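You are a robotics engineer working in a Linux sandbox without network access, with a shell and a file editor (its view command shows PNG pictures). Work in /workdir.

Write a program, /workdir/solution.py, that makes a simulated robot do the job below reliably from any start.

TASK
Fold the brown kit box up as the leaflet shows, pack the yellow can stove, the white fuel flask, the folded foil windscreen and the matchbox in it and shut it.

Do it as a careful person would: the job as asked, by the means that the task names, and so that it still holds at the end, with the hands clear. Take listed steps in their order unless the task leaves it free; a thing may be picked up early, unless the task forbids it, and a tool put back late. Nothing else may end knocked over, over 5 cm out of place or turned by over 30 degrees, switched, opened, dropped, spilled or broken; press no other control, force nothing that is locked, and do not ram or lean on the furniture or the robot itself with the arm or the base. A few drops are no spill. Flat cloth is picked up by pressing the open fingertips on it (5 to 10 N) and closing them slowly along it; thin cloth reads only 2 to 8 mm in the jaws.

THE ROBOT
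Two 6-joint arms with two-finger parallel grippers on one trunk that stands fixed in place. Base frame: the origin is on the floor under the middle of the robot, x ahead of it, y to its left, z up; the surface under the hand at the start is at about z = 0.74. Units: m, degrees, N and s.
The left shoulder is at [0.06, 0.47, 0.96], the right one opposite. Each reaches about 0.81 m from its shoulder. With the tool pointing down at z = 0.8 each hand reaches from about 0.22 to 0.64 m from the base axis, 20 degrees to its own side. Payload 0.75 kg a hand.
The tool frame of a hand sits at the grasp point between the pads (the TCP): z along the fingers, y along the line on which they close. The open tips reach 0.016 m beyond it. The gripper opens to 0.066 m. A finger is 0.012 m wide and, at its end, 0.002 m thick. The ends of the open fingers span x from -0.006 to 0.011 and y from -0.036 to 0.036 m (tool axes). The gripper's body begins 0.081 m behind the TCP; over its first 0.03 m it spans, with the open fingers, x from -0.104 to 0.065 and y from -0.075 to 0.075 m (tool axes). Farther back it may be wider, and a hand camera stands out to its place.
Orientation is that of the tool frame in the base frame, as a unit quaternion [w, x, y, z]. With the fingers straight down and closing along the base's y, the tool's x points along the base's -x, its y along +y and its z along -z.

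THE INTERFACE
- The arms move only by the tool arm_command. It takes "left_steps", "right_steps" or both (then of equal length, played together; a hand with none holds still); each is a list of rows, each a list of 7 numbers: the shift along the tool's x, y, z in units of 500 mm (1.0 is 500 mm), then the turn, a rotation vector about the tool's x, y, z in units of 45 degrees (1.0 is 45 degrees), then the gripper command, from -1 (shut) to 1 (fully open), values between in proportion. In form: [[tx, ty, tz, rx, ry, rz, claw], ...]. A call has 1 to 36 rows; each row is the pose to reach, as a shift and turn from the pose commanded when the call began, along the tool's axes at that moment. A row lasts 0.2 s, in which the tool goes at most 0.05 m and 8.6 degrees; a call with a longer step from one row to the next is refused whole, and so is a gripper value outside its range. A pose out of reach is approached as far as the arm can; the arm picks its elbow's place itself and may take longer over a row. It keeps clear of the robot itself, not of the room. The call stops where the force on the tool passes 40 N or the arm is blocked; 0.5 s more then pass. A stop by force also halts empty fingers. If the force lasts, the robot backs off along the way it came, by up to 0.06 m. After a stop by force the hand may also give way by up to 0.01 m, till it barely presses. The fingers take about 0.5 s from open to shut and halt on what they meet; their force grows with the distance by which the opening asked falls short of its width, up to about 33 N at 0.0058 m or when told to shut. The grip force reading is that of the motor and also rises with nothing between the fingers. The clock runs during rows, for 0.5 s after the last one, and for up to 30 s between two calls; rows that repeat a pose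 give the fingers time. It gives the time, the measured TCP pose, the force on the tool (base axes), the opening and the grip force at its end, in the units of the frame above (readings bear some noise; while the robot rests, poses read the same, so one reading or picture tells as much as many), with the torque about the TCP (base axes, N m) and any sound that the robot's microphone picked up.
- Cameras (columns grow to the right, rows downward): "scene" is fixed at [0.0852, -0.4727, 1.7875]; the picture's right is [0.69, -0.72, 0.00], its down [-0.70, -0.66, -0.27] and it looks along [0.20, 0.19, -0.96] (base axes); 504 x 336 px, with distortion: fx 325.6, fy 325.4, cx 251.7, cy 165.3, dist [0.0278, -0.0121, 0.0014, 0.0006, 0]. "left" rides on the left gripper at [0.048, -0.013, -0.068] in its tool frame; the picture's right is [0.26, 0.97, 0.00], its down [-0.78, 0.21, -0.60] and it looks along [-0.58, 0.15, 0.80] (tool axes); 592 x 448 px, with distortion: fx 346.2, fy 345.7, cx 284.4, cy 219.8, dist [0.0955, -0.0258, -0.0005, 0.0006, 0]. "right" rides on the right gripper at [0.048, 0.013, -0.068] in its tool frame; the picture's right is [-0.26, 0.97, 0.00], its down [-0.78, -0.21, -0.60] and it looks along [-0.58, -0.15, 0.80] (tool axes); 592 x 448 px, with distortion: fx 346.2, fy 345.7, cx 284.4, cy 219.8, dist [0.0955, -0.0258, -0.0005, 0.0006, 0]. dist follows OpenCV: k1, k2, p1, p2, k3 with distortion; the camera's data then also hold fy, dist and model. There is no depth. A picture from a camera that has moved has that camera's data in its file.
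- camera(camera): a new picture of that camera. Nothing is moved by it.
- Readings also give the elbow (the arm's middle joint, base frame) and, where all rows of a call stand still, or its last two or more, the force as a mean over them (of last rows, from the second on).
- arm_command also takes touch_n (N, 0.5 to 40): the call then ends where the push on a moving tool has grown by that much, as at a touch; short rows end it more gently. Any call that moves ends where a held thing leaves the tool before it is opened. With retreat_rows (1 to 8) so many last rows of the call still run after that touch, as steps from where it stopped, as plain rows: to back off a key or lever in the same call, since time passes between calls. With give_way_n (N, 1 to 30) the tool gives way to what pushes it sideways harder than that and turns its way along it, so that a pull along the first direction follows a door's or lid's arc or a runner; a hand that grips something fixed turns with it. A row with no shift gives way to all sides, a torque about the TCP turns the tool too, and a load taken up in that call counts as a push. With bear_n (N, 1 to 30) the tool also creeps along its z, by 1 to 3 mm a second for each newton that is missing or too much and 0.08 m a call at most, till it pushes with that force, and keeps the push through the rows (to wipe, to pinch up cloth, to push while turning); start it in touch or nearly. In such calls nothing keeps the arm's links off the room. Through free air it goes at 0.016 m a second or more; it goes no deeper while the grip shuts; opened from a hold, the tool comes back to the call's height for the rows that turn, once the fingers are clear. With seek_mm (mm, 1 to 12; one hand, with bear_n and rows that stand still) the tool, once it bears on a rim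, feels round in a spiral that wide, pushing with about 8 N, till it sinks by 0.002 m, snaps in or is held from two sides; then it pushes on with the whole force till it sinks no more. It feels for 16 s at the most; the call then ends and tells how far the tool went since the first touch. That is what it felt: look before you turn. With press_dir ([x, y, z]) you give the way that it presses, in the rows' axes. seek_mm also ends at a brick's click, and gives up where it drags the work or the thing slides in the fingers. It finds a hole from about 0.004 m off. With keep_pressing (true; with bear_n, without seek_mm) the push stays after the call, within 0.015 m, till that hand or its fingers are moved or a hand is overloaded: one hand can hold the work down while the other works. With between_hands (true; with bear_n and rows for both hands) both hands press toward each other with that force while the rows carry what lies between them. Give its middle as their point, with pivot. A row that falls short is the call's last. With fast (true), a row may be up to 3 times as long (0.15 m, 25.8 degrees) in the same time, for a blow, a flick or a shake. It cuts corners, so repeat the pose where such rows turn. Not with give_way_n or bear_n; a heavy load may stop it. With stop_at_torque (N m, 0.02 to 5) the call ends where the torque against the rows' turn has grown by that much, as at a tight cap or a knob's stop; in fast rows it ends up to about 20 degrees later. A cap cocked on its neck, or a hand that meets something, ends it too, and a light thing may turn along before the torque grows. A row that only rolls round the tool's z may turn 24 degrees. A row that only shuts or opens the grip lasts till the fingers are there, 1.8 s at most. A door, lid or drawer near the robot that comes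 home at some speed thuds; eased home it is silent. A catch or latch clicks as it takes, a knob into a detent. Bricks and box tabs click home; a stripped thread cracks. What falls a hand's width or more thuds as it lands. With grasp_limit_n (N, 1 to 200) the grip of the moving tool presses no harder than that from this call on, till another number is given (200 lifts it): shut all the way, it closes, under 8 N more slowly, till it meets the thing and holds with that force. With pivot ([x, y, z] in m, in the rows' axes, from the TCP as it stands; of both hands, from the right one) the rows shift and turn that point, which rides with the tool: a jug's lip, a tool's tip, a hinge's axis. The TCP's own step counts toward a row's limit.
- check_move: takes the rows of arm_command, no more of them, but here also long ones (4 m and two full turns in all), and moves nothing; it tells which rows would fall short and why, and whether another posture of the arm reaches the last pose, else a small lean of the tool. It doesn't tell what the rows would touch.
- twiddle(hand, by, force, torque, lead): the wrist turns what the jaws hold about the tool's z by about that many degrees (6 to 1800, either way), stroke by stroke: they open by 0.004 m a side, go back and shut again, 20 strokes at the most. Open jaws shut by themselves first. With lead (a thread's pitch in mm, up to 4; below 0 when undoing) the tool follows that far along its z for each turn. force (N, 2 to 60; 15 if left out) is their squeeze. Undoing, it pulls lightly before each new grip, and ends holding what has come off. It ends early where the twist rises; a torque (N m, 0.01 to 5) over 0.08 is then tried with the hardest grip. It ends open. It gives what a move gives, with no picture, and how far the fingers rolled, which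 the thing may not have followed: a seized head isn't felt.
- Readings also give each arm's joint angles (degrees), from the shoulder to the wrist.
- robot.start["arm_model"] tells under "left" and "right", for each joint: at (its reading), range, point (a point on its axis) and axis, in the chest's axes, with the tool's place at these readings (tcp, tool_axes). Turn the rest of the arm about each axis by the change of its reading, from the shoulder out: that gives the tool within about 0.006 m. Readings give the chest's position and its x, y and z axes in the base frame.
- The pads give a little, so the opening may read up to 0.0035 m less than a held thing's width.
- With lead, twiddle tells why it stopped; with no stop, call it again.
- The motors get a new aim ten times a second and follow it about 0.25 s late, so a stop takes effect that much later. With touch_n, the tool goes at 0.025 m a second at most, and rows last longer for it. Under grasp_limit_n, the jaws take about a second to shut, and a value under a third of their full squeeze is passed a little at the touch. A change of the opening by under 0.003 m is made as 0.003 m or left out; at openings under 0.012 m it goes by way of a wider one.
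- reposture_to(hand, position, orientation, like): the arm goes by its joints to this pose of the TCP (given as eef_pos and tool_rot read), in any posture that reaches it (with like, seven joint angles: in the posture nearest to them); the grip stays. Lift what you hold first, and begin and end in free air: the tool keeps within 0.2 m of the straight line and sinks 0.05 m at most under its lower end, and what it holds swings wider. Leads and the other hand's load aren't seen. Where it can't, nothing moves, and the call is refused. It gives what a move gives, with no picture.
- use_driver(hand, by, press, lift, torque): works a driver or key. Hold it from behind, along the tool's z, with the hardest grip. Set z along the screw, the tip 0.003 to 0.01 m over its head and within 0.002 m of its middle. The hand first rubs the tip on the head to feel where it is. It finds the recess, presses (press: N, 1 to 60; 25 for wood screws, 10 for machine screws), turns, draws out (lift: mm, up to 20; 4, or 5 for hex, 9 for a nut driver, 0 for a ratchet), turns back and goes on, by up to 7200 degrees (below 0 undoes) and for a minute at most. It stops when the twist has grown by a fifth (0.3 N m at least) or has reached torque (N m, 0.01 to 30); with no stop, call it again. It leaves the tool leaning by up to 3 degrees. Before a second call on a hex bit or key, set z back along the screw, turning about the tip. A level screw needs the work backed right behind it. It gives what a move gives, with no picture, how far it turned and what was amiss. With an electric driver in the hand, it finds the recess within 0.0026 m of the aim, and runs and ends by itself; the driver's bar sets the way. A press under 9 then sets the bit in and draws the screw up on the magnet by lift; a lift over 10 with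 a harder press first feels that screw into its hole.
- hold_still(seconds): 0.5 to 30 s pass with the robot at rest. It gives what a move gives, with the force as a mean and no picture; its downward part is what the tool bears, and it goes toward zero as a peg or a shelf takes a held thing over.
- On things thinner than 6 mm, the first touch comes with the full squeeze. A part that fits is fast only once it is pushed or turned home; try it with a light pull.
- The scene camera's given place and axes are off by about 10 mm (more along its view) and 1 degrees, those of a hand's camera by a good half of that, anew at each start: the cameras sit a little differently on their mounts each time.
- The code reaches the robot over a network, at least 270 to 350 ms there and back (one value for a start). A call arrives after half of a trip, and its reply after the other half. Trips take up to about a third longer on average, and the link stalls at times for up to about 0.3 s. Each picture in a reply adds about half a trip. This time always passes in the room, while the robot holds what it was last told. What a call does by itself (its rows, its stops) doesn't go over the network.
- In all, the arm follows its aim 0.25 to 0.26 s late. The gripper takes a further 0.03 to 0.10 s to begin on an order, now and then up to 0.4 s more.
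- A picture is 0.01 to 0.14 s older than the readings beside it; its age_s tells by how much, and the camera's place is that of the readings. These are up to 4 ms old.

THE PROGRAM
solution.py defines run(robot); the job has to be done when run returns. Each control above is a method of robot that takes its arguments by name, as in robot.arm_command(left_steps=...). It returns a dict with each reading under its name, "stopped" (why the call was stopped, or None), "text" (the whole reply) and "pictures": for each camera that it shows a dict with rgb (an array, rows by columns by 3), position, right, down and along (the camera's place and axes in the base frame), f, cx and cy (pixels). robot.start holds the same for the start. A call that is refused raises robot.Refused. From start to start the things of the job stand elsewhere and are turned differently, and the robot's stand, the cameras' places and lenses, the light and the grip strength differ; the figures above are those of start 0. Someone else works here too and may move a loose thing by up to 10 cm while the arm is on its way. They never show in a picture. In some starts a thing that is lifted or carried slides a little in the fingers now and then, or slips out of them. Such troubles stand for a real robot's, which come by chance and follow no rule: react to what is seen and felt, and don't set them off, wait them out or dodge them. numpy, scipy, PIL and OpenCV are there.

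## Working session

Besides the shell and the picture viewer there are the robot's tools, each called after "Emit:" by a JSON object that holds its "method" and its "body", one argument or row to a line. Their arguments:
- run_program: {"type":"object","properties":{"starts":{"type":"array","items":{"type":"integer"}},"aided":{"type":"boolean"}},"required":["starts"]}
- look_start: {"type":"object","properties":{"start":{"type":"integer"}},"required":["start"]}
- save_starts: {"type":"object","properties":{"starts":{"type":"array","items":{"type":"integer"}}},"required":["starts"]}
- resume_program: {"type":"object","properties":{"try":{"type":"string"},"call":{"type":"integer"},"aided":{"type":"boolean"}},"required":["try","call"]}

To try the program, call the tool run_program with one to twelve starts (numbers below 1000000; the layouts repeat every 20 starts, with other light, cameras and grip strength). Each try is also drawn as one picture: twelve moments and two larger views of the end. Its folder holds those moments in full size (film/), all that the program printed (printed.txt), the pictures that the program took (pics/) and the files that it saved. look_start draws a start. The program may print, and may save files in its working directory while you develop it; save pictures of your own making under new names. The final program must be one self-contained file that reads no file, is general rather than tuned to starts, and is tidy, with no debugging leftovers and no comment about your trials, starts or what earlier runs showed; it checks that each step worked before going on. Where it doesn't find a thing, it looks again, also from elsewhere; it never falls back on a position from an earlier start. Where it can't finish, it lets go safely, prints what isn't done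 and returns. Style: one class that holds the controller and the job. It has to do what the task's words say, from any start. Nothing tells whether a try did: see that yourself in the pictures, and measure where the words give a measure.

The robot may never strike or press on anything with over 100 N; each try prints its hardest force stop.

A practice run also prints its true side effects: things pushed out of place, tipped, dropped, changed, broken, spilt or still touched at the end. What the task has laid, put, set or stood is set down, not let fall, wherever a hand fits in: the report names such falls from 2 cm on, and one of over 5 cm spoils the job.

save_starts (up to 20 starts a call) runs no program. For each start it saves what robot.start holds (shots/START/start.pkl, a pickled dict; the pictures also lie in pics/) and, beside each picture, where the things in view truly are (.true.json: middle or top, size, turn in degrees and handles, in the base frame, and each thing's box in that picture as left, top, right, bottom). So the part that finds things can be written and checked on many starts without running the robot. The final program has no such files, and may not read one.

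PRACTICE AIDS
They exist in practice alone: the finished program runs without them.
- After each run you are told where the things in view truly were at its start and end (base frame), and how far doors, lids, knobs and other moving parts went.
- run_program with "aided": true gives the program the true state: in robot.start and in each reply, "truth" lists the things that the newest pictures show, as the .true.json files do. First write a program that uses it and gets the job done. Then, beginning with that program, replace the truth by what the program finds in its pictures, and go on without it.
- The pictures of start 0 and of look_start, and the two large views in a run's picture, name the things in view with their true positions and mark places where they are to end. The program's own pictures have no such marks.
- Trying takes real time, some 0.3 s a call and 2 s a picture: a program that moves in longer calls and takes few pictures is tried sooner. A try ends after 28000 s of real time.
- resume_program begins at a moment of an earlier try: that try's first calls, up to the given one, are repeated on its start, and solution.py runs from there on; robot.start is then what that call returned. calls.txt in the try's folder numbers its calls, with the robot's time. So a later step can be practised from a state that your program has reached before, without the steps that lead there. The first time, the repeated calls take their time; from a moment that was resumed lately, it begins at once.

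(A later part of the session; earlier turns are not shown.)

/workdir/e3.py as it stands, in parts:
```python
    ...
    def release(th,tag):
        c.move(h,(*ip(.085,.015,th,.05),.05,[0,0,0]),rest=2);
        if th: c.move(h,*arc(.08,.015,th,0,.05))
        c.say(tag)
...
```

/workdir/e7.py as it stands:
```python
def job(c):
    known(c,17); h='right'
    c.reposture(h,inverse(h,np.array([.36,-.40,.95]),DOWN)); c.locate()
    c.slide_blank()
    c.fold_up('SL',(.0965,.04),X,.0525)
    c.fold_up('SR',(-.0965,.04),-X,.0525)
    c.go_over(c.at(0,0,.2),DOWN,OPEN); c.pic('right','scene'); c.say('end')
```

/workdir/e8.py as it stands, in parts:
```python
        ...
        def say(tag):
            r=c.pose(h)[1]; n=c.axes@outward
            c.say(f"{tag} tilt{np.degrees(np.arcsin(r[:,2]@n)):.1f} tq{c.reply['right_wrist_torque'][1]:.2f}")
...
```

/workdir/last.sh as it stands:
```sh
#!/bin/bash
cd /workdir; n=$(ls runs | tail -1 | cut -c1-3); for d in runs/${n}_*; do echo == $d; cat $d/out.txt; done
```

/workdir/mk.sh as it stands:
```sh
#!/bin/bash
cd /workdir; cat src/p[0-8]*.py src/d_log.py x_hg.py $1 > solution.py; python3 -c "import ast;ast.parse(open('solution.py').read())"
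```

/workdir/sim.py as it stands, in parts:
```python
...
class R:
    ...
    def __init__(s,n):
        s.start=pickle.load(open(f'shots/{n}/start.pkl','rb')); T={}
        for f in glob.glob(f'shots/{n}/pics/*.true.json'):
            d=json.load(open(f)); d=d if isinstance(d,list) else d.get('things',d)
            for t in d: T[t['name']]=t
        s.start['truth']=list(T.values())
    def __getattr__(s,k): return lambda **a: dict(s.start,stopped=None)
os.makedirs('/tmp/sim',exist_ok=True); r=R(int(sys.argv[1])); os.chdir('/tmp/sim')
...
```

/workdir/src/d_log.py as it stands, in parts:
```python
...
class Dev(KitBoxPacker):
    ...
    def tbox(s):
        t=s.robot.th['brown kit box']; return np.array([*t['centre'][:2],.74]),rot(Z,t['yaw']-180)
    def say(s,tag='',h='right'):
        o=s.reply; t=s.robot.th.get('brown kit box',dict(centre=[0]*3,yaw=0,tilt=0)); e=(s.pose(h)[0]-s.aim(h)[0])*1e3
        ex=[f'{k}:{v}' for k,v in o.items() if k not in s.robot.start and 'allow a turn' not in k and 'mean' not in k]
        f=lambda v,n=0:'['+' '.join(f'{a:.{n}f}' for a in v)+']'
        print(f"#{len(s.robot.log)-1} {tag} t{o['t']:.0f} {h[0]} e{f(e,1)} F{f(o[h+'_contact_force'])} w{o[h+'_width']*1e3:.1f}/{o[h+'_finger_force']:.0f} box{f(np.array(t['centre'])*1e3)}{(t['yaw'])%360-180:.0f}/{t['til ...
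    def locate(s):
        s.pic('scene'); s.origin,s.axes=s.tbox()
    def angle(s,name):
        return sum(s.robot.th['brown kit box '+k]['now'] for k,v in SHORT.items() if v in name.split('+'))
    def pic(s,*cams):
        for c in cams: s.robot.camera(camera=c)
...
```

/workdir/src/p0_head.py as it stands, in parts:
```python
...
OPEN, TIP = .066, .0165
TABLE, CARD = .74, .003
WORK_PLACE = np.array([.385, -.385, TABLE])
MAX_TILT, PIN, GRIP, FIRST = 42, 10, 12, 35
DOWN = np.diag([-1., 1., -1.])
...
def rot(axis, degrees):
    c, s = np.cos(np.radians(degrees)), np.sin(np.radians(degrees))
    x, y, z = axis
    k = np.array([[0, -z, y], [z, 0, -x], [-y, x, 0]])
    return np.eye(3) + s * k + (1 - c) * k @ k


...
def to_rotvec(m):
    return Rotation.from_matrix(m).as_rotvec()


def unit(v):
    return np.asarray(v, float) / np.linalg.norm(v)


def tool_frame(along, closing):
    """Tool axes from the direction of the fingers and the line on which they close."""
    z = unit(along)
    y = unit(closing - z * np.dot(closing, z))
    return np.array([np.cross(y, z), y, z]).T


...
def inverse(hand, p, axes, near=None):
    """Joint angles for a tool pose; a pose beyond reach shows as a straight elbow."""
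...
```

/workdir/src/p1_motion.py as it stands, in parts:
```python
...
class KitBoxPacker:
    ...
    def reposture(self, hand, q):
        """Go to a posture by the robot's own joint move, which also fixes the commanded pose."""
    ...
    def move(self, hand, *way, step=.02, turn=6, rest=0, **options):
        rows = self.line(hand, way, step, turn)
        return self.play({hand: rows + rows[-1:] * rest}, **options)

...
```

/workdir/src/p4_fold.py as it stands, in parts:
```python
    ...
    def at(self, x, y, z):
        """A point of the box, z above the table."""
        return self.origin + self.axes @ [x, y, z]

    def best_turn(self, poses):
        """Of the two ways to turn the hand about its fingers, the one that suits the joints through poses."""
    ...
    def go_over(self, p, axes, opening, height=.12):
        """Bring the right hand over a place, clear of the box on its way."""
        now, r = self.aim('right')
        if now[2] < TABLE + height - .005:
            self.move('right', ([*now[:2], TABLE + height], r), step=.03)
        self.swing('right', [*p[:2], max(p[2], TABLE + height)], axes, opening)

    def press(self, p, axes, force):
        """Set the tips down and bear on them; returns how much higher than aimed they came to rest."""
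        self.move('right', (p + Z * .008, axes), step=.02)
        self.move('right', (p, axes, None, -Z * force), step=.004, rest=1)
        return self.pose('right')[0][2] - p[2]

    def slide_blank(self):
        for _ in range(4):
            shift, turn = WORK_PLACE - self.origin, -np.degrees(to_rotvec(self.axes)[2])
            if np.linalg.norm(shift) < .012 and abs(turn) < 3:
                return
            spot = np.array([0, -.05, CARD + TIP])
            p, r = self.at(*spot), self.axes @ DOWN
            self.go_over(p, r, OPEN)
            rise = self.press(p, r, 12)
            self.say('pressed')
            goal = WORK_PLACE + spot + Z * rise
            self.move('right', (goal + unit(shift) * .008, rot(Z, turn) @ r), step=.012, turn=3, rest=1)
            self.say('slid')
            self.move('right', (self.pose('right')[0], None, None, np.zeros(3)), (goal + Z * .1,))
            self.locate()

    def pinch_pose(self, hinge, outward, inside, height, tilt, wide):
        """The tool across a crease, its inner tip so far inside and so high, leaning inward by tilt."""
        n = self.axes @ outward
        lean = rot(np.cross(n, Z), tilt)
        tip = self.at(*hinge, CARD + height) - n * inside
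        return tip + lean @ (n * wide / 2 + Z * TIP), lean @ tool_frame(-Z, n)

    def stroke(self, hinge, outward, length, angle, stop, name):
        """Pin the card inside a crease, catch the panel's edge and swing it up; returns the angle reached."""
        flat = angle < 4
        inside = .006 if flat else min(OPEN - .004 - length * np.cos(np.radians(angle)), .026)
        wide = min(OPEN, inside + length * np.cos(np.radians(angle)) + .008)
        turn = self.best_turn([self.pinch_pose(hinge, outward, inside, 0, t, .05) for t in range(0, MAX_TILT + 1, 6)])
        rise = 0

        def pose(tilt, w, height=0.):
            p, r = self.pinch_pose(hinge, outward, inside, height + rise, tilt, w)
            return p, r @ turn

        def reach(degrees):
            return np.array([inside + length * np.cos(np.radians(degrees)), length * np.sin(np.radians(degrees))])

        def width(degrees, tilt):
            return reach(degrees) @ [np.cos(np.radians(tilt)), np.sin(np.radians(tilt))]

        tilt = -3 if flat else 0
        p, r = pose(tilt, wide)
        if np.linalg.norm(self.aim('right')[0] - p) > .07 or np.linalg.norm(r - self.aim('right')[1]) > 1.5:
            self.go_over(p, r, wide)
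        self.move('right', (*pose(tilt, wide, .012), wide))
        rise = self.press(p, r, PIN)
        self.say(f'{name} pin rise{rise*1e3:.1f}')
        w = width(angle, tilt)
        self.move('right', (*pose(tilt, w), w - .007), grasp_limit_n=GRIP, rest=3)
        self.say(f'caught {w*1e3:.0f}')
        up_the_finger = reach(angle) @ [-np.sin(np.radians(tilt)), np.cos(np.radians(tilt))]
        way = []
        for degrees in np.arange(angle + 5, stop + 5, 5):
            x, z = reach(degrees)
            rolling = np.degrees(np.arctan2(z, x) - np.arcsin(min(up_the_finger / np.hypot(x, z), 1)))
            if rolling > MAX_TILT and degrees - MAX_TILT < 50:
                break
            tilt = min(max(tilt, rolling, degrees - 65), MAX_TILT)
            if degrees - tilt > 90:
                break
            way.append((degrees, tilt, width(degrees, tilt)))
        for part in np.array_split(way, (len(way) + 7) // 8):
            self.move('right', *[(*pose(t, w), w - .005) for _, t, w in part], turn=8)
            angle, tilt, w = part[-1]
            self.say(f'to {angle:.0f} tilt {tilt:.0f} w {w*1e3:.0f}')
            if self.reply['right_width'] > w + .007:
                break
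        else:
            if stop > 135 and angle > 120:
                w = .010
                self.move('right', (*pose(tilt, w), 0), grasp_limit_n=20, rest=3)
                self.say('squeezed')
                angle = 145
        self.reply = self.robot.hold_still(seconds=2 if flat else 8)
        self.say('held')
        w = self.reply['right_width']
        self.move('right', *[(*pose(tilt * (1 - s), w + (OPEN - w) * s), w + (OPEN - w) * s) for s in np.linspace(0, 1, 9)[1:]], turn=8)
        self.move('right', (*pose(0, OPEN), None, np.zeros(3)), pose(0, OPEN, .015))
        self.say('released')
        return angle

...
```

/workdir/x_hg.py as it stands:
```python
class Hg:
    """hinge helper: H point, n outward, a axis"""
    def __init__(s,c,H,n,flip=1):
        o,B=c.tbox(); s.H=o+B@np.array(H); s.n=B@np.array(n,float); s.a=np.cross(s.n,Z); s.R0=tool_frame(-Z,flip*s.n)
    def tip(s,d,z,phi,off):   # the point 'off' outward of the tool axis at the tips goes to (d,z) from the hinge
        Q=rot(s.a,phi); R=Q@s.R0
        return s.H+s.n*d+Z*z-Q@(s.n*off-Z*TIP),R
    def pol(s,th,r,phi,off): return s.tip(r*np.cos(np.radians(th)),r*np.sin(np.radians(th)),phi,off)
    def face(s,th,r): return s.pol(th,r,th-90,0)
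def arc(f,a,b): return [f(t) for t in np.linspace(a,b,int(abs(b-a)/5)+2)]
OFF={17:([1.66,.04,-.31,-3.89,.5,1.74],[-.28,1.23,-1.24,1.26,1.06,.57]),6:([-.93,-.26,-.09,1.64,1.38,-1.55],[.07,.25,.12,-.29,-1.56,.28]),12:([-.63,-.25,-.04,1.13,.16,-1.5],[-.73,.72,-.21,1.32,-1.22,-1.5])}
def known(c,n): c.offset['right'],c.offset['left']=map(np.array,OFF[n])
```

```bash
cd /workdir && ./last.sh
```

```text
== runs/015_start17
-0.25 [0.24, 0.255, 0.255]
-0.35 [0.24, 0.255, 0.255]
-0.47 [0.24, 0.255, 0.255]
-0.6 [0.24, 0.255, 0.255]
-0.7 [0.165, 0.165, 0.165]
right hand would fall short: row 3 (row 3: the arm would meet the robot's body; short by 0.007 m and 0.0 degrees; no clear posture reaches the last pose from here; it does with the tool turned by [0.0, 15.0, 0.0] degrees about the base axes) | every row is in reach
#8 T-5 rise3.0 tilt-5.2 tq-0.44 t61 r e[-1.2 0.7 3.0] F[-3 -1 23] w64.4/0 box[388 -381 742]2/0  
#9  caught tilt-4.0 tq-0.11 t63 r e[4.5 0.7 -0.6] F[14 2 4] w54.3/3 box[388 -381 742]2/0  
#10  lift tilt8.5 tq0.22 t66 r e[-1.2 -0.8 -3.2] F[9 1 6] w48.3/0 box[381 -383 741]2/0  
#15 T-4 rise1.5 tilt-3.7 tq-0.29 t73 r e[1.7 1.3 1.5] F[-4 0 20] w64.4/0 box[377 -383 741]2/0  
#16  caught tilt-3.3 tq-0.01 t74 r e[1.9 0.6 -0.2] F[9 2 7] w53.6/1 box[375 -384 741]2/0  
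#17  lift tilt8.4 tq0.22 t78 r e[-0.6 -0.1 -1.9] F[10 1 6] w49.9/0 box[372 -384 741]2/0  
#22 T-3 rise0.8 tilt-2.8 tq-0.55 t84 r e[1.5 1.2 0.8] F[-9 -1 17] w65.3/0 box[368 -385 741]2/0  
#23  caught tilt-2.7 tq0.21 t86 r e[1.4 0.9 0.3] F[7 1 8] w54.5/4 box[367 -385 741]2/0  
#24  lift tilt8.5 tq0.21 t93 r e[-0.8 -0.2 -1.2] F[9 2 7] w49.7/0 box[363 -386 741]2/0  
#29 T-2 rise0.3 tilt-2.7 tq0.87 t100 r e[-3.5 -0.7 0.3] F[-3 1 21] w66.0/1 box[359 -386 741]2/0  
#30  caught tilt-2.2 tq0.62 t102 r e[-1.4 -0.6 0.1] F[6 1 10] w63.5/10 box[360 -386 741]2/0  
#31  lift tilt8.7 tq0.66 t109 r e[-1.2 -0.6 0.9] F[8 -1 10] w62.8/9 box[360 -386 741]2/0 SL=14 
#36 T-1 rise0.7 tilt-1.1 tq0.86 t116 r e[0.1 0.6 0.7] F[-1 -0 18] w66.0/0 box[358 -386 741]2/0  
#37  caught tilt-0.8 tq0.33 t117 r e[0.3 0.6 0.3] F[7 0 8] w59.8/10 box[359 -386 741]2/0  
#38  lift tilt8.6 tq0.28 t124 r e[-2.1 0.2 -0.9] F[6 1 8] w49.7/0 box[358 -386 741]2/0  
#43 T0 rise0.1 tilt-0.7 tq0.95 t131 r e[-3.6 -0.6 0.1] F[-1 -1 21] w66.0/0 box[355 -387 741]3/0  
#44  caught tilt-0.1 tq0.53 t133 r e[-1.6 -0.2 0.3] F[6 0 10] w63.3/10 box[355 -387 741]3/0  
#45  lift tilt7.7 tq0.59 t135 r e[-6.0 -0.6 -0.9] F[1 -1 14] w49.9/1 box[356 -387 741]3/0  
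#50 T-3 rise0.5 tilt-2.9 tq-0.57 t142 r e[0.2 0.6 0.5] F[-9 -0 27] w64.9/0 box[356 -387 742]3/0  
#51  caught tilt-2.5 tq0.38 t144 r e[1.2 0.4 0.3] F[5 0 18] w57.5/10 box[356 -387 741]3/0  
#52  lift tilt8.8 tq0.36 t151 r e[-0.8 -0.3 -0.2] F[9 1 14] w55.4/10 box[353 -387 741]2/0 SL=12 
#57 T-2 rise0.3 tilt-2.2 tq0.85 t159 r e[0.6 -0.0 0.3] F[-2 0 28] w66.0/0 box[363 -386 741]2/0  
#58  caught tilt-1.6 tq0.36 t161 r e[0.5 -0.1 0.4] F[3 0 17] w59.1/10 box[363 -386 741]2/0  
#59  lift tilt8.3 tq0.46 t168 r e[-3.7 -0.5 -0.4] F[6 0 16] w51.3/0 box[361 -386 741]2/0  
```

```bash
cd /workdir
python3 - <<'E'
s=open('/workdir/src/p4_fold.py').read()
s=s.replace("tilt = -3 if flat else 0\n","tilt = -4.5 if flat else 0\n")
s=s.replace("""        rise = self.press(p, r, PIN)
        self.say(f'{name} pin rise{rise*1e3:.1f}')
""","""        rise = self.press(p, r, PIN)
        if flat:
            about = np.cross(self.axes @ outward, Z)
            first = self.reply['right_wrist_torque'] @ about
            rise -= .002
            for tilt in np.arange(tilt + .6, 1, .6):
                self.move('right', pose(tilt, wide), rest=1)
                if first - self.reply['right_wrist_torque'] @ about > .45:
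                    break
            self.say(f"level {tilt:.1f} {first:.2f} {self.reply['right_wrist_torque'] @ about:.2f}")
        else:
            self.say(f'{name} pin rise{rise*1e3:.1f}')
""")
s=s.replace("""        way = []
""","""        way = [(0, t, w) for t in np.arange(tilt + .7, 1, .7)] if flat else []
""")
s=s.replace("np.array_split(way, (len(way) + 7) // 8)","np.array_split(way, 1 if flat else (len(way) + 7) // 8)")
s=s.replace("w - .005) for _","w - (.012 if flat else .006)) for _").replace("(*pose(tilt, w), w - .007)","(*pose(tilt, w), w - (.012 if flat else .007))").replace("unit(shift) * .008","unit(shift) * .012")
s=s.replace("            self.say('pressed')\n","").replace("        self.say('held')\n","").replace("        self.say(f'caught {w*1e3:.0f}')\n","        self.say(f' caught {w*1e3:.0f}')\n")
open('/workdir/src/p4_fold.py','w').write(s)
s=open('/workdir/src/p0_head.py').read()
s=s.replace("[.385, -.385, TABLE]","[.41, -.385, TABLE]").replace("42, 10, 12, 35","42, 18, 12, 30")
open('/workdir/src/p0_head.py','w').write(s)
E
./mk.sh e7.py; python3 sim.py 17 | sort | uniq -c | head -20
```

```text
      1 dry run done
```

Emit:
{"method": "run_program", "body": {
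  "starts": [17],
  "aided": true
}}

```text
start 17: the program ran to its end; ended at 303 s after 163 calls; force stops 1, the hardest at 42 N; side effects: none; picture: runs/016_start17/film.png
truly, at the start (base frame, m): brown kit box middle [0.409, -0.329, 0.741], turned -179.0 degrees; yellow can stove middle [0.402, -0.044, 0.772], turned 110.0 degrees; brown kit box inside top [0.409, -0.331, 0.743], turned -179.0 degrees; white fuel flask middle [0.473, 0.025, 0.761], turned 110.0 degrees; folded foil windscreen middle [0.553, 0.054, 0.758], turned 110.0 degrees; matchbox middle [0.373, 0.036, 0.757], turned -160.0 degrees; brown kit box front wall middle [0.407, -0.206, 0.741], turned to -0.0 degrees (shut 90.0, open 0.0); brown kit box wall top middle [0.406, -0.176, 0.741], turned to -0.0 degrees (shut 90.0, open 0.0); brown kit box right side middle [0.286, -0.331, 0.741], turned to 0.0 degrees (shut 90.0, open 0.0); brown kit box inner wall middle [0.405, -0.146, 0.741], turned to -0.0 degrees (shut 90.0, open 0.0); brown kit box right front ear middle [0.284, -0.209, 0.741], turned to -0.0 degrees (shut 90.0, open 0.0); brown kit box left side middle [0.532, -0.326, 0.741], turned to 0.0 degrees (shut 90.0, open 0.0); brown kit box left front ear middle [0.53, -0.204, 0.741], turned to -0.0 degrees (shut 90.0, open 0.0); brown kit box back wall middle [0.412, -0.452, 0.741], turned to -0.0 degrees (shut 90.0, open 0.0); brown kit box right back ear middle [0.289, -0.454, 0.741], turned to 0.0 degrees (shut 90.0, open 0.0); brown kit box left back ear middle [0.535, -0.449, 0.741], turned to 0.0 degrees (shut 90.0, open 0.0)
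truly, at the end (base frame, m): brown kit box middle [0.403, -0.386, 0.742], turned -179.0 degrees; yellow can stove middle [0.402, -0.044, 0.772], turned 110.0 degrees; brown kit box inside top [0.403, -0.388, 0.743], turned -179.0 degrees; white fuel flask middle [0.473, 0.025, 0.761], turned 110.0 degrees; folded foil windscreen middle [0.553, 0.054, 0.758], turned 110.0 degrees; matchbox middle [0.373, 0.036, 0.757], turned -160.0 degrees; brown kit box right side middle [0.287, -0.389, 0.76], turned to 43.4 degrees (shut 90.0, open 0.0); brown kit box back wall middle [0.406, -0.509, 0.742], turned to 0.0 degrees (shut 90.0, open 0.0); brown kit box front wall middle [0.4, -0.263, 0.742], turned to 0.2 degrees (shut 90.0, open 0.0); brown kit box left side middle [0.526, -0.383, 0.742], turned to 0.0 degrees (shut 90.0, open 0.0); brown kit box right front ear middle [0.284, -0.266, 0.76], turned to 0.1 degrees (shut 90.0, open 0.0); brown kit box wall top middle [0.399, -0.233, 0.742], turned to -0.0 degrees (shut 90.0, open 0.0); brown kit box left back ear middle [0.529, -0.505, 0.742], turned to 0.1 degrees (shut 90.0, open 0.0); brown kit box left front ear middle [0.523, -0.26, 0.742], turned to 0.0 degrees (shut 90.0, open 0.0); brown kit box inner wall middle [0.399, -0.203, 0.742], turned to -0.0 degrees (shut 90.0, open 0.0); brown kit box lid middle [0.409, -0.627, 0.742], turned to -0.0 degrees (shut 90.0, open 0.0)
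truly, parts that move: brown kit box front wall turns from 90 (shut) to 0 (open) degrees: -0 at the start, -0 to 0.3 on the way, 0.2 at the end; brown kit box wall top turns from 90 (shut) to 0 (open) degrees: -0 at the start, -0 to -0 on the way, -0 at the end; brown kit box right side turns from 90 (shut) to 0 (open) degrees: 0 at the start, 0 to 76.8 on the way, 43.4 at the end; brown kit box inner wall turns from 90 (shut) to 0 (open) degrees: -0 at the start, -0 to -0 on the way, -0 at the end; brown kit box right front ear turns from 90 (shut) to 0 (open) degrees: -0 at the start, -0 to 0.2 on the way, 0.1 at the end; brown kit box left side turns from 90 (shut) to 0 (open) degrees: 0 at the start, 0 to 0.3 on the way, 0 at the end; brown kit box left front ear turns from 90 (shut) to 0 (open) degrees: -0 at the start, -0 to -0 on the way, 0 at the end; brown kit box back wall turns from 90 (shut) to 0 (open) degrees: -0 at the start, -0 to 0.4 on the way, 0 at the end
```

```bash
cd /workdir && ./last.sh
```

```text
== runs/016_start17
#6 slid t10 r e[-2.0 9.6 0.2] F[4 6 10] w65.3/0 box[412 -371 741]1/0  
#12 slid t19 r e[-1.0 9.6 0.2] F[4 7 11] w65.1/0 box[412 -383 741]1/0  
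#23 level -2.1 0.59 -0.84 t36 r e[-1.8 0.0 0.0] F[6 1 18] w66.0/0 box[412 -383 741]1/0  
#24  caught 58 t38 r e[-1.3 -0.2 0.2] F[3 1 18] w59.8/10 box[412 -383 741]1/0  
#25 to 30 tilt 25 w 58 t41 r e[-5.7 -1.0 -2.6] F[3 2 16] w46.0/0 box[411 -383 741]1/0  
#28 released t48 r e[-1.3 0.3 -5.8] F[4 0 -5] w65.8/0 box[411 -383 742]1/0  
#35 level -2.7 0.49 -0.73 t57 r e[1.1 0.3 0.4] F[9 2 17] w65.5/0 box[411 -383 741]1/0  
#36  caught 58 t59 r e[0.2 0.2 0.5] F[8 1 17] w56.6/10 box[411 -383 741]1/0  
#37 to 30 tilt 24 w 58 t62 r e[-4.4 -1.2 -2.8] F[7 3 15] w44.6/0 box[409 -383 741]1/0  
#40 released t69 r e[-1.2 -0.2 -6.6] F[1 0 -6] w65.8/0 box[408 -384 742]1/0  
#47 level -2.7 0.56 -0.58 t78 r e[1.6 2.1 0.9] F[11 3 15] w65.1/0 box[408 -384 742]1/0  
#48  caught 58 t79 r e[0.6 1.9 1.1] F[4 1 15] w55.2/10 box[408 -384 742]1/0  
#49 to 30 tilt 24 w 58 t82 r e[-2.7 0.3 -1.8] F[10 4 11] w46.7/0 box[406 -384 741]1/0  
#52 released t90 r e[-0.3 1.2 -5.1] F[3 1 -5] w66.0/0 box[404 -385 742]1/0  
#59 level -2.7 0.76 -0.60 t98 r e[0.6 0.2 0.5] F[8 1 16] w65.8/0 box[404 -385 741]1/0  
#60  caught 58 t100 r e[0.2 0.2 0.3] F[8 2 17] w56.8/11 box[404 -385 741]1/0  
#61 to 30 tilt 24 w 58 t103 r e[-4.7 -1.4 -2.8] F[6 2 16] w44.4/0 box[402 -385 741]1/0  
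#64 released t111 r e[-0.2 -0.3 -4.8] F[5 2 -5] w66.0/0 box[401 -385 742]1/0  
#71 level -2.7 0.89 -0.69 t119 r e[0.1 -0.1 0.6] F[8 2 16] w65.8/0 box[401 -385 741]1/0  
#72  caught 58 t121 r e[-0.2 -0.3 0.6] F[3 -0 17] w58.0/10 box[401 -385 742]1/0  
#73 to 30 tilt 24 w 58 t124 r e[-4.7 -1.3 -2.6] F[5 2 15] w44.9/0 box[400 -385 741]1/0  
#76 released t131 r e[-1.4 -0.4 -5.7] F[1 1 -5] w66.0/0 box[399 -385 742]1/0  
#82 level -3.3 0.58 -0.65 t139 r e[0.7 0.3 0.7] F[9 2 16] w65.8/0 box[399 -385 742]1/0  
#83  caught 58 t140 r e[0.9 0.4 0.8] F[7 1 18] w56.6/10 box[400 -385 742]1/0  
#84 to 30 tilt 24 w 58 t144 r e[-3.7 -1.0 -2.3] F[7 3 14] w45.8/0 box[396 -386 742]1/0  
#87 released t151 r e[-0.3 -0.2 -4.8] F[2 0 -5] w66.0/0 box[395 -386 742]1/0  
#102 level 0.9 0.27 0.04 t172 r e[2.1 1.4 1.1] F[-4 -2 3] w66.0/0 box[396 -386 742]1/0   stops so far:1, the hardest at 42 N
#103  caught 58 t174 r e[3.8 1.7 0.9] F[-3 -2 2] w46.9/0 box[396 -386 742]1/0   stops so far:1, the hardest at 42 N
#104 to 30 tilt 28 w 58 t176 r e[2.6 2.3 1.6] F[-6 -0 3] w46.9/0 box[396 -386 742]1/0   stops so far:1, the hardest at 42 N
#107 released t183 r e[-0.6 -0.6 0.5] F[0 -1 -7] w66.0/0 box[398 -386 742]1/0   stops so far:1, the hardest at 42 N
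#114 level -2.7 0.98 -0.07 t191 r e[-2.7 -1.7 0.1] F[-8 -3 21] w66.0/0 box[398 -386 741]1/0   stops so far:1, the hardest at 42 N
#115  caught 58 t193 r e[-2.1 -1.5 0.0] F[-6 -3 21] w55.9/10 box[397 -386 742]1/0   stops so far:1, the hardest at 42 N
#116 to 30 tilt 24 w 58 t196 r e[-2.1 -1.6 0.0] F[-14 -2 26] w54.5/10 box[397 -386 741]1/0 SR=28  stops so far:1, the hardest at 42 N
#119 released t203 r e[-1.5 -0.7 -0.2] F[0 -1 -6] w64.6/0 box[398 -386 742]1/0 SR=11  stops so far:1, the hardest at 42 N
#123 SR pin rise0.5 t208 r e[2.5 0.2 0.5] F[-2 -0 17] w64.6/0 box[398 -386 744]1/2 SR=2  stops so far:1, the hardest at 42 N
#124  caught 62 t210 r e[-0.5 0.3 -0.2] F[-7 0 19] w58.9/7 box[398 -386 742]1/0   stops so far:1, the hardest at 42 N
#125 to 36 tilt 21 w 60 t211 r e[0.0 -0.1 -0.9] F[-10 -2 21] w52.9/0 box[398 -386 741]1/0 SR=6  stops so far:1, the hardest at 42 N
#126 to 56 tilt 38 w 58 t213 r e[-0.8 -0.1 -1.2] F[-14 -2 28] w51.3/0 box[398 -386 741]1/0   stops so far:1, the hardest at 42 N
#129 released t226 r e[-1.5 -0.5 0.4] F[-0 -0 -5] w65.8/0 box[400 -387 742]1/0   stops so far:1, the hardest at 42 N
#133 SR pin rise0.0 t231 r e[1.3 -0.4 0.0] F[-3 -2 21] w65.8/0 box[398 -387 742]1/0   stops so far:1, the hardest at 42 N
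#134  caught 62 t233 r e[-0.6 -0.4 0.2] F[-8 -1 19] w65.1/10 box[398 -387 741]1/0   stops so far:1, the hardest at 42 N
#135 to 31 tilt 21 w 61 t235 r e[3.8 0.0 -0.7] F[-6 -1 18] w53.6/0 box[398 -386 741]1/0 SR=8  stops so far:1, the hardest at 42 N
#136 to 51 tilt 38 w 59 t236 r e[3.4 -0.3 -0.8] F[-11 -2 28] w51.5/0 box[398 -386 741]1/0   stops so far:1, the hardest at 42 N
#139 released t250 r e[-0.6 -0.9 0.9] F[2 -0 -7] w64.4/0 box[398 -387 742]1/0 SR=6  stops so far:1, the hardest at 42 N
#143 SR pin rise0.3 t254 r e[-2.3 -2.9 0.3] F[-2 -3 26] w63.7/0 box[398 -387 741]1/0   stops so far:1, the hardest at 42 N
#144  caught 62 t256 r e[-2.3 -2.8 0.3] F[-8 -3 24] w59.1/13 box[398 -386 741]1/0   stops so far:1, the hardest at 42 N
#145 to 31 tilt 21 w 61 t258 r e[-2.3 -2.8 -0.1] F[-15 -6 27] w57.7/9 box[398 -386 741]1/0 SR=30  stops so far:1, the hardest at 42 N
#146 to 51 tilt 38 w 59 t260 r e[-2.5 -2.6 0.3] F[-16 -4 31] w55.2/12 box[398 -386 741]2/0 SR=49  stops so far:1, the hardest at 42 N
#149 released t274 r e[-1.3 -0.8 -0.2] F[-2 0 -6] w65.1/0 box[400 -386 742]2/0 SR=25  stops so far:1, the hardest at 42 N
#153 SR pin rise0.1 t278 r e[1.3 0.0 0.1] F[-2 -2 22] w64.4/0 box[401 -386 741]1/0   stops so far:1, the hardest at 42 N
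#154  caught 62 t280 r e[1.2 0.1 -0.2] F[-6 -1 17] w60.3/10 box[401 -386 741]1/0   stops so far:1, the hardest at 42 N
#155 to 50 tilt 19 w 59 t282 r e[0.8 0.0 0.3] F[-12 -2 24] w55.9/11 box[401 -386 741]1/0 SR=49  stops so far:1, the hardest at 42 N
#156 to 75 tilt 38 w 53 t284 r e[0.5 -0.1 0.7] F[-14 -3 30] w49.9/5 box[401 -386 741]1/0 SR=74  stops so far:1, the hardest at 42 N
#159 released t297 r e[-1.9 0.2 0.2] F[-2 0 -6] w66.0/0 box[403 -386 742]1/0 SR=43  stops so far:1, the hardest at 42 N
#163 end t302 r e[1.3 -0.5 1.2] F[-6 -1 -1] w66.0/0 box[403 -386 742]1/0   stops so far:1, the hardest at 42 N
```

```bash
cd /workdir && cat > e8.py <<'E'
def job(c):
    known(c,17); h='right'
    c.reposture(h,inverse(h,np.array([.40,-.40,.86]),DOWN)); c.locate()
    for name,hinge,outward,L in(('SL',(.0965,.0),X,.0525),('SR',(-.0965,.0),-X,.0525)):
      first=True
      for back,f,grip in((0,15,6),(.6,15,6),(1.2,15,6),(0,15,12),(.6,15,12),(1.2,15,12),(.6,15,20),(.6,8,6)):
        c.locate(); rise=0; inside=.008
        turn=c.best_turn([c.pinch_pose(hinge,outward,inside,0,t,.05) for t in range(0,43,6)])
        n=c.axes@outward; about=np.cross(n,Z); out=[]
        def pose(t,w,z=0.):
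            p,r=c.pinch_pose(hinge,outward,inside,z+rise,t,w); return p,r@turn
        tq=lambda:c.reply['right_wrist_torque']@about
        def say(tag):
            p,r=c.pose(h); w=c.reply['right_width']; y=r[:,1]*np.sign(r[:,1]@n); i,o=p+r[:,2]*TIP-y*w/2,p+r[:,2]*TIP+y*w/2; H=c.tbox()[0]+c.axes@[*hinge,0]
            out.append(f"{tag} t{np.degrees(np.arcsin(r[:,2]@n)):.1f} q{tq():.1f} i{(i-H)@n*1e3:.0f},{(i-H)[2]*1e3:.1f} o{(o-H)@n*1e3:.0f},{(o-H)[2]*1e3:.1f} g{c.reply['right_finger_force']:.0f}")
        p,r=pose(-4.5,.066)
        if first: c.go_over(p,r,.066); first=False
        c.move(h,(*pose(-4.5,.066,.012),.066))
        rise=c.press(p,r,f)-.002; q0=tq()
        for t in np.arange(-3.9,1,.6):
            c.move(h,pose(t,.066),rest=1)
            if q0-tq()>.45: break
        say(f'{t:.1f}')
        t-=back
        if back: c.move(h,pose(t,.066),rest=1); say('|b')
        c.move(h,(*pose(t,.061),.055),grasp_limit_n=grip,rest=3); say('|c')
        c.move(h,*[(*pose(a,.060),.049) for a in np.arange(t,0,.5)],(*pose(9,.060),.049))
        print(name,back,f,grip,*out,'=>',round(c.angle(name)),file=c.robot.out,flush=True)
        c.move(h,(*pose(0,.06),.05),(*pose(0,.066),.066),(None,None,None,np.zeros(3)),pose(0,.066,.015))
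E
./mk.sh e8.py
```

```text
(no output)
```

Emit:
{"method": "resume_program", "body": {
  "try": "016_start17",
  "call": 14,
  "aided": true
}}

```text
start 17: the program ran to its end; ended at 359 s after 225 calls; force stops 0; side effects: none; picture: runs/017_start17/film.png
truly, at the start (base frame, m): brown kit box middle [0.409, -0.329, 0.741], turned -179.0 degrees; yellow can stove middle [0.402, -0.044, 0.772], turned 110.0 degrees; brown kit box inside top [0.409, -0.331, 0.743], turned -179.0 degrees; white fuel flask middle [0.473, 0.025, 0.761], turned 110.0 degrees; folded foil windscreen middle [0.553, 0.054, 0.758], turned 110.0 degrees; matchbox middle [0.373, 0.036, 0.757], turned -160.0 degrees; brown kit box front wall middle [0.407, -0.206, 0.741], turned to -0.0 degrees (shut 90.0, open 0.0); brown kit box wall top middle [0.406, -0.176, 0.741], turned to -0.0 degrees (shut 90.0, open 0.0); brown kit box right side middle [0.286, -0.331, 0.741], turned to 0.0 degrees (shut 90.0, open 0.0); brown kit box inner wall middle [0.405, -0.146, 0.741], turned to -0.0 degrees (shut 90.0, open 0.0); brown kit box right front ear middle [0.284, -0.209, 0.741], turned to -0.0 degrees (shut 90.0, open 0.0); brown kit box left side middle [0.532, -0.326, 0.741], turned to 0.0 degrees (shut 90.0, open 0.0); brown kit box left front ear middle [0.53, -0.204, 0.741], turned to -0.0 degrees (shut 90.0, open 0.0); brown kit box back wall middle [0.412, -0.452, 0.741], turned to -0.0 degrees (shut 90.0, open 0.0); brown kit box right back ear middle [0.289, -0.454, 0.741], turned to 0.0 degrees (shut 90.0, open 0.0); brown kit box left back ear middle [0.535, -0.449, 0.741], turned to 0.0 degrees (shut 90.0, open 0.0)
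truly, at the end (base frame, m): brown kit box middle [0.366, -0.389, 0.742], turned -179.0 degrees; yellow can stove middle [0.402, -0.044, 0.772], turned 110.0 degrees; brown kit box inside top [0.366, -0.391, 0.743], turned -179.0 degrees; white fuel flask middle [0.473, 0.025, 0.761], turned 110.0 degrees; folded foil windscreen middle [0.553, 0.054, 0.758], turned 110.0 degrees; matchbox middle [0.373, 0.036, 0.757], turned -160.0 degrees; brown kit box right side middle [0.243, -0.391, 0.742], turned to 0.0 degrees (shut 90.0, open 0.0); brown kit box right front ear middle [0.241, -0.268, 0.742], turned to 0.0 degrees (shut 90.0, open 0.0); brown kit box front wall middle [0.364, -0.266, 0.742], turned to 0.0 degrees (shut 90.0, open 0.0); brown kit box back wall middle [0.368, -0.512, 0.742], turned to 0.0 degrees (shut 90.0, open 0.0); brown kit box wall top middle [0.363, -0.236, 0.742], turned to -0.0 degrees (shut 90.0, open 0.0); brown kit box inner wall middle [0.363, -0.206, 0.742], turned to -0.0 degrees (shut 90.0, open 0.0); brown kit box left side middle [0.489, -0.387, 0.742], turned to 0.0 degrees (shut 90.0, open 0.0); brown kit box right lid wing middle [0.257, -0.636, 0.742], turned to 0.0 degrees (shut 90.0, open 0.0); brown kit box lid middle [0.37, -0.63, 0.742], turned to -0.0 degrees (shut 90.0, open 0.0); brown kit box left front ear middle [0.487, -0.265, 0.742], turned to 0.0 degrees (shut 90.0, open 0.0)
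truly, parts that move: brown kit box front wall turns from 90 (shut) to 0 (open) degrees: -0 at the start, -0 to 0.1 on the way, 0 at the end; brown kit box wall top turns from 90 (shut) to 0 (open) degrees: -0 at the start, -0 to -0 on the way, -0 at the end; brown kit box right side turns from 90 (shut) to 0 (open) degrees: 0 at the start, 0 to 0 on the way, 0 at the end; brown kit box inner wall turns from 90 (shut) to 0 (open) degrees: -0 at the start, -0 to -0 on the way, -0 at the end; brown kit box right front ear turns from 90 (shut) to 0 (open) degrees: -0 at the start, -0 to -0 on the way, 0 at the end; brown kit box left side turns from 90 (shut) to 0 (open) degrees: 0 at the start, 0 to 13.2 on the way, 0 at the end; brown kit box left front ear turns from 90 (shut) to 0 (open) degrees: -0 at the start, -0 to -0 on the way, 0 at the end; brown kit box back wall turns from 90 (shut) to 0 (open) degrees: -0 at the start, -0 to -0 on the way, 0 at the end
```

```bash
cd /workdir && ./last.sh
```

```text
== runs/017_start17
SL 0 15 6 -2.7 t-2.8 q-0.4 i-10,3.6 o55,0.4 g0 |c t-2.8 q-0.5 i-10,3.7 o52,0.7 g6 => 13
SL 0.6 15 6 -2.7 t-2.3 q-0.6 i-6,3.7 o59,1.0 g0 |b t-2.8 q0.6 i-6,3.6 o59,0.4 g0 |c t-3.0 q-0.5 i-6,3.6 o52,0.5 g4 => 13
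SL 1.2 15 6 -2.7 t-2.3 q-0.5 i-7,3.6 o59,1.0 g0 |b t-3.5 q0.8 i-6,4.3 o59,0.3 g0 |c t-2.8 q-0.4 i-1,3.7 o55,0.9 g0 => 12
SL 0 15 12 -2.7 t-2.4 q-0.5 i-7,3.6 o59,0.8 g0 |c t-2.3 q-0.6 i-7,3.7 o52,1.3 g13 => 0
SL 0.6 15 12 -2.7 t-2.4 q-0.6 i-7,3.5 o59,0.7 g0 |b t-3.0 q0.7 i-6,3.5 o59,0.1 g0 |c t-2.6 q-0.2 i-6,3.8 o52,1.1 g9 => 12
SL 1.2 15 12 -2.7 t-2.3 q-0.5 i-6,3.7 o59,1.0 g0 |b t-3.2 q0.7 i-6,4.0 o59,0.3 g0 |c t-3.1 q-0.1 i-3,3.7 o53,0.8 g0 => 11
SL 0.6 15 20 -2.7 t-2.5 q-0.5 i-6,3.7 o59,0.8 g0 |b t-3.1 q0.7 i-6,3.8 o59,0.3 g0 |c t-2.5 q-0.2 i-2,3.6 o53,1.2 g1 => 12
SL 0.6 8 6 -2.7 t-2.5 q-0.2 i-7,3.7 o58,0.9 g0 |b t-3.2 q0.4 i-7,4.0 o58,0.4 g0 |c t-2.9 q-0.4 i-4,3.8 o52,1.0 g0 => 11
SR 0 15 6 0.9 t0.8 q-0.1 i-9,40.6 o57,41.5 g0 |c t0.8 q-0.1 i-6,40.7 o49,41.4 g0 => 0
SR 0.6 15 6 0.9 t1.0 q-0.1 i-8,24.3 o58,25.5 g0 |b t0.9 q0.2 i-5,23.5 o61,24.6 g0 |c t0.6 q-0.1 i-4,24.1 o50,24.7 g0 => 0
SR 1.2 15 6 0.9 t1.4 q-0.1 i-8,23.8 o58,25.4 g0 |b t0.1 q0.1 i-6,24.4 o60,24.5 g0 |c t0.4 q-0.1 i-5,24.0 o49,24.3 g0 => 0
SR 0 15 12 0.9 t2.3 q-0.1 i-7,23.6 o59,26.3 g0 |c t2.3 q-0.1 i-4,23.2 o50,25.4 g0 => 0
SR 0.6 15 12 0.9 t1.9 q-0.1 i-8,20.4 o58,22.6 g0 |b t1.6 q0.1 i-5,19.3 o61,21.1 g0 |c t1.2 q-0.1 i-5,20.4 o49,21.6 g0 => 0
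SR 1.2 15 12 0.9 t1.7 q-0.1 i-8,21.2 o58,23.2 g0 |b t0.7 q0.1 i-6,21.7 o60,22.5 g0 |c t0.6 q-0.1 i-4,21.1 o49,21.7 g0 => 0
SR 0.6 15 20 0.9 t1.7 q-0.1 i-8,21.3 o58,23.3 g0 |b t1.6 q0.1 i-5,20.3 o61,22.1 g0 |c t1.2 q-0.1 i-5,22.0 o50,23.2 g0 => 0
SR 0.6 8 6 0.9 t0.9 q-0.1 i-8,20.0 o57,21.0 g0 |b t0.8 q0.1 i-5,18.7 o61,19.6 g0 |c t0.4 q-0.1 i-6,19.6 o50,20.0 g0 => 0
```

```bash
cd /workdir
python3 - <<'E'
s=open('/workdir/src/p4_fold.py').read()
s=s[:s.index("    def press(self")]+'''    def press(self, p, axes, force):
        """Set the tips down and bear on them; returns how much higher than aimed they came to rest."""
        self.move('right', (p + Z * .004, axes))
        self.move('right', (p, axes, None, -Z * 4), step=.003, rest=1)
        rise = self.pose('right')[0][2] - p[2]
        self.move('right', (p + Z * rise, axes, None, -Z * force), rest=1)
        return self.pose('right')[0][2] - p[2]

    def slide_blank(self):
        for _ in range(4):
            shift, turn = WORK_PLACE - self.origin, -np.degrees(to_rotvec(self.axes)[2])
            if np.linalg.norm(shift) < .012 and abs(turn) < 3:
                return
            spot = np.array([0, -.05, CARD + TIP])
            p, r = self.at(*spot), self.axes @ DOWN
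            self.go_over(p, r, OPEN)
            rise = self.press(p, r, 12)
            goal = WORK_PLACE + spot + Z * rise
            self.move('right', (goal + unit(shift) * .012, rot(Z, turn) @ r), step=.012, turn=3, rest=1)
            self.say('slid')
            self.move('right', (self.pose('right')[0], None, None, np.zeros(3)), (goal + Z * .1,))
            self.locate()

    def pinch_pose(self, tilt, wide, height=0.):
        """The tool across the crease in work, its inner tip on the pin, leaning inward by tilt."""
        lean = rot(np.cross(self.outward, Z), tilt)
        return (self.pin + Z * height + lean @ (self.outward * wide / 2 + Z * TIP),
                lean @ tool_frame(-Z, self.outward) @ self.turn)

    def level_tips(self):
        """Bear on the outer tip beside a flat panel with the inner one a hair above the card; returns that tilt."""
        about = np.cross(self.outward, Z)
        self.pin[2] += self.press(*self.pinch_pose(-4.5, OPEN), PIN) - .002
        first = self.reply['right_wrist_torque'] @ about
        for tilt in np.arange(-3.9, 1, .6):
            self.move('right', self.pinch_pose(tilt, OPEN), rest=1)
            if first - self.reply['right_wrist_torque'] @ about > .45:
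                break
        self.move('right', self.pinch_pose(tilt - .8, OPEN), rest=1)
        return tilt - .8

    def stroke(self, length, inside, angle, goal):
        """Pin the card so far inside the crease, catch the panel's edge and swing it up.

        Returns the angle reached, or None if the edge was lost."""
        def span(degrees, tilt):
            """The opening at which the outer finger meets the panel."""
            a, t = np.radians([degrees, tilt])
            if degrees - tilt < 90:
                return inside * np.cos(t) + length * np.cos(a - t) + CARD / 2 * np.sin(a - t)
            return (inside * np.sin(a) + CARD * (.5 - .5 * np.cos(a))) / np.sin(a - t)

        flat = angle < 4
        if flat:
            tilt = self.level_tips()
        else:
            tilt = 0
            self.pin[2] += self.press(*self.pinch_pose(0, OPEN), PIN)
        wide = span(angle, tilt)
        self.move('right', (*self.pinch_pose(tilt, wide), wide - .006), grasp_limit_n=GRIP, rest=3)
        self.say(f' caught {wide*1e3:.0f} in {inside*1e3:.0f} at {angle:.0f} tilt {tilt:.1f}')
        way = [(0, t, wide) for t in np.arange(tilt + .5, .5, .5)] if flat else []
        steepest = min(MAX_TILT, np.degrees(np.arcsin(min(.55 * length / inside, 1))))
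        goal = min(goal, 90 + steepest + np.degrees(np.arcsin(min((inside * np.cos(np.radians(steepest)) - CARD) / length, 1))))
        up_the_finger = length * np.sin(np.radians(angle))
        for degrees in np.linspace(angle, goal, int((goal - angle) / 5) + 2)[1:]:
            x, z = inside + length * np.cos(np.radians(degrees)), length * np.sin(np.radians(degrees))
            rolling = np.degrees(np.arctan2(z, x) - np.arcsin(min(up_the_finger / np.hypot(x, z), 1)))
            if rolling > steepest and degrees - steepest < 52:
                break
            tilt = min(max(tilt, rolling if degrees - tilt < 60 else 0, degrees - 65), steepest)
            way.append((degrees, tilt, span(degrees, tilt)))
        for part in np.array_split(way, 1 if flat else (len(way) + 7) // 8):
            rows = [(*self.pinch_pose(t, w), w - (.011 if flat else .006 if a - t < 55 else .003)) for a, t, w in part]
            self.move('right', *rows, turn=8, rest=1, grasp_limit_n=GRIP if part[-1][0] < 110 else 20)
            angle, tilt, wide = part[-1]
            self.say(f' to {angle:.0f} tilt {tilt:.0f} w {wide*1e3:.0f}')
        caught = self.reply['right_finger_force'] > 3
        if caught:
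            self.reply = self.robot.hold_still(seconds=2 if flat else 8)
        wide = self.reply['right_width']
        self.move('right', *[(*self.pinch_pose(tilt * (1 - s), w), w, -Z * 6)
                             for s, w in zip(np.linspace(0, 1, 9), np.linspace(wide, OPEN, 9))][1:], turn=8)
        self.move('right', (*self.pinch_pose(0, OPEN, .005), None, np.zeros(3)))
        self.say(' released')
        return angle if caught else None

    def fold_up(self, name, crease, outward, length, goal, first=30, slack=12):
        """Fold the panel of that length up from the crease to the goal angle, stroke by stroke."""
        for _ in range(4):
            self.locate()
            angle = self.angle(name)
            self.outward, self.turn = self.axes @ outward, np.eye(3)
            hinge = self.at(*crease, CARD)
            inside = .006 if angle < 4 else OPEN - .012 - length * np.cos(np.radians(angle))
            self.pin = hinge - self.outward * inside
            self.turn = self.best_turn([self.pinch_pose(t, .05) for t in range(0, MAX_TILT + 1, 6)])
            self.go_over(*self.pinch_pose(0, OPEN), OPEN)
            self.move('right', self.pinch_pose(-4.5 if angle < 4 else 0, OPEN, .006))
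            while True:
                if angle >= 4:
                    further = min(OPEN - .003 - length * np.cos(np.radians(angle)), .05) - inside
                    inside += further
                    self.pin -= self.outward * further
                reached = self.stroke(length, inside, angle, first if angle < 4 else goal)
                if reached is None:
                    break
                if reached > goal - 6:
                    return
                angle = .64 * (reached - slack)

    def fold_ear(self, side, end):
        self.locate()
        lean = rot(Y, side * (90 - self.angle('SL' if side > 0 else 'SR')))
        hinge = self.at(side * .0965, end * .0935, CARD / 2)

        def pose(degrees, height=.027):
            r = self.axes @ lean @ rot(Z, side * end * degrees)
            return hinge + r @ [0, end * .035, height + TIP], r @ tool_frame(-Z, X) @ turn

        turn = np.eye(3)
        turn = self.best_turn([pose(a) for a in range(0, 136, 15)])
        self.go_over(*pose(0, .08), .04)
        self.move('right', pose(0, .08), pose(0))
        self.move('right', (None, None, 0), grasp_limit_n=20, rest=2)
        self.move('right', *[pose(a) for a in np.linspace(0, 135, 19)], turn=8, rest=1)
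        self.say(' ear folded')
        self.reply = self.robot.hold_still(seconds=8)
        self.move('right', *[pose(a) for a in np.linspace(135, 85, 8)], turn=8)
        self.move('right', (None, None, .03), rest=1)
        self.move('right', pose(85, .08))
        self.say(' ear released')
'''
open('/workdir/src/p4_fold.py','w').write(s)
s=open('/workdir/src/p0_head.py').read()
s=s.replace("MAX_TILT, PIN, GRIP, FIRST = 42, 18, 12, 30","MAX_TILT, PIN, GRIP = 42, 14, 10").replace("[.41, -.385","[.415, -.385")
open('/workdir/src/p0_head.py','w').write(s)
s=open('/workdir/src/d_log.py').read()
s=s.replace("and 'mean' not in k]","and 'mean' not in k and 'so far' not in k]").replace("s.pic('scene'); s.origin","s.pic('scene','right'); s.origin")
open('/workdir/src/d_log.py','w').write(s)
E
cat > e7.py <<'E'
def job(c):
    known(c,17); h='right'
    c.reposture(h,inverse(h,np.array([.36,-.40,.95]),DOWN)); c.locate()
    c.slide_blank()
    c.fold_up('SL',(.0965,.04),X,.0525,150)
    c.fold_up('SR',(-.0965,.04),-X,.0525,150)
    for side,end in((1,1),(1,-1),(-1,-1),(-1,1)): c.fold_ear(side,end)
    c.go_over(c.at(0,0,.2),DOWN,OPEN); c.pic('right','scene'); c.say('end')
E
./mk.sh e7.py; sed -i "s/return lambda \*\*a: dict(s.start,stopped=None)/return lambda **a: dict(s.start,stopped=None,right_finger_force=9)/; s/s.start\['truth'\]=list(T.values())/s.start['truth']=list(T.values()); s.start['right_finger_force']=9; T['brown kit box'].update(centre=[.41,-.385,.74],yaw=180)/" sim.py;  timeout 60 python3 sim.py 17 | sort | uniq -c | head -20
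```

```text
      1 dry run done
      1 line 261 right margin -18 jump 7 [-167.   68.  171.   31.   34.  -20.]
      1 line 261 right margin -38 jump 13 [  12.   79.   31.   40.  156. -143.]
      1 line 261 right margin -43 jump 14 [ -3.  78.  32.   1. 160.  -9.]
      1 line 262 right margin -1 jump 7 [100.  38. 145. -75.  89. -89.]
      1 line 262 right margin -38 jump 7 [-136.   61.  169.   62.   57.   48.]
      1 line 262 right margin -40 jump 7 [ 14.  86.  12.  69. 162. -28.]
      1 line 262 right margin -49 jump 7 [  -5.   86.   12.  -19.  171. -114.]
      1 line 338 right margin 31 jump 39 [  22.   26.  128. -114.   14.   47.]
      1 line 338 right margin 34 jump 33 [  20.   30.  123. -123.   17.   53.]
      1 line 338 right margin 36 jump 30 [  21.   30.  127. -132.   22.   64.]
      1 line 345 right margin 25 jump 41 [ 13.  42.  87.   4.  51. -77.]
      1 line 345 right margin 25 jump 42 [ 13.  42.  85.   4.  52. -77.]
      1 line 345 right margin 30 jump 36 [ 15.  37.  96.   4.  46. -76.]
      1 line 387 right margin -23 jump 23 [-78.  90. 148. 101. 101.  31.]
      1 line 387 right margin -40 jump 3 [ 16.  95.  12.  50. 155. -48.]
      1 line 387 right margin -49 jump 3 [  -5.   96.   12.   -8.  161. -103.]
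      1 line 388 right margin -23 jump 0 [-78.  90. 148. 101. 101.  31.]
      1 line 388 right margin -33 jump 0 [ 16.  95.  12.  50. 155. -48.]
      1 line 388 right margin -39 jump 0 [  -5.   96.   12.   -8.  161. -103.]
```

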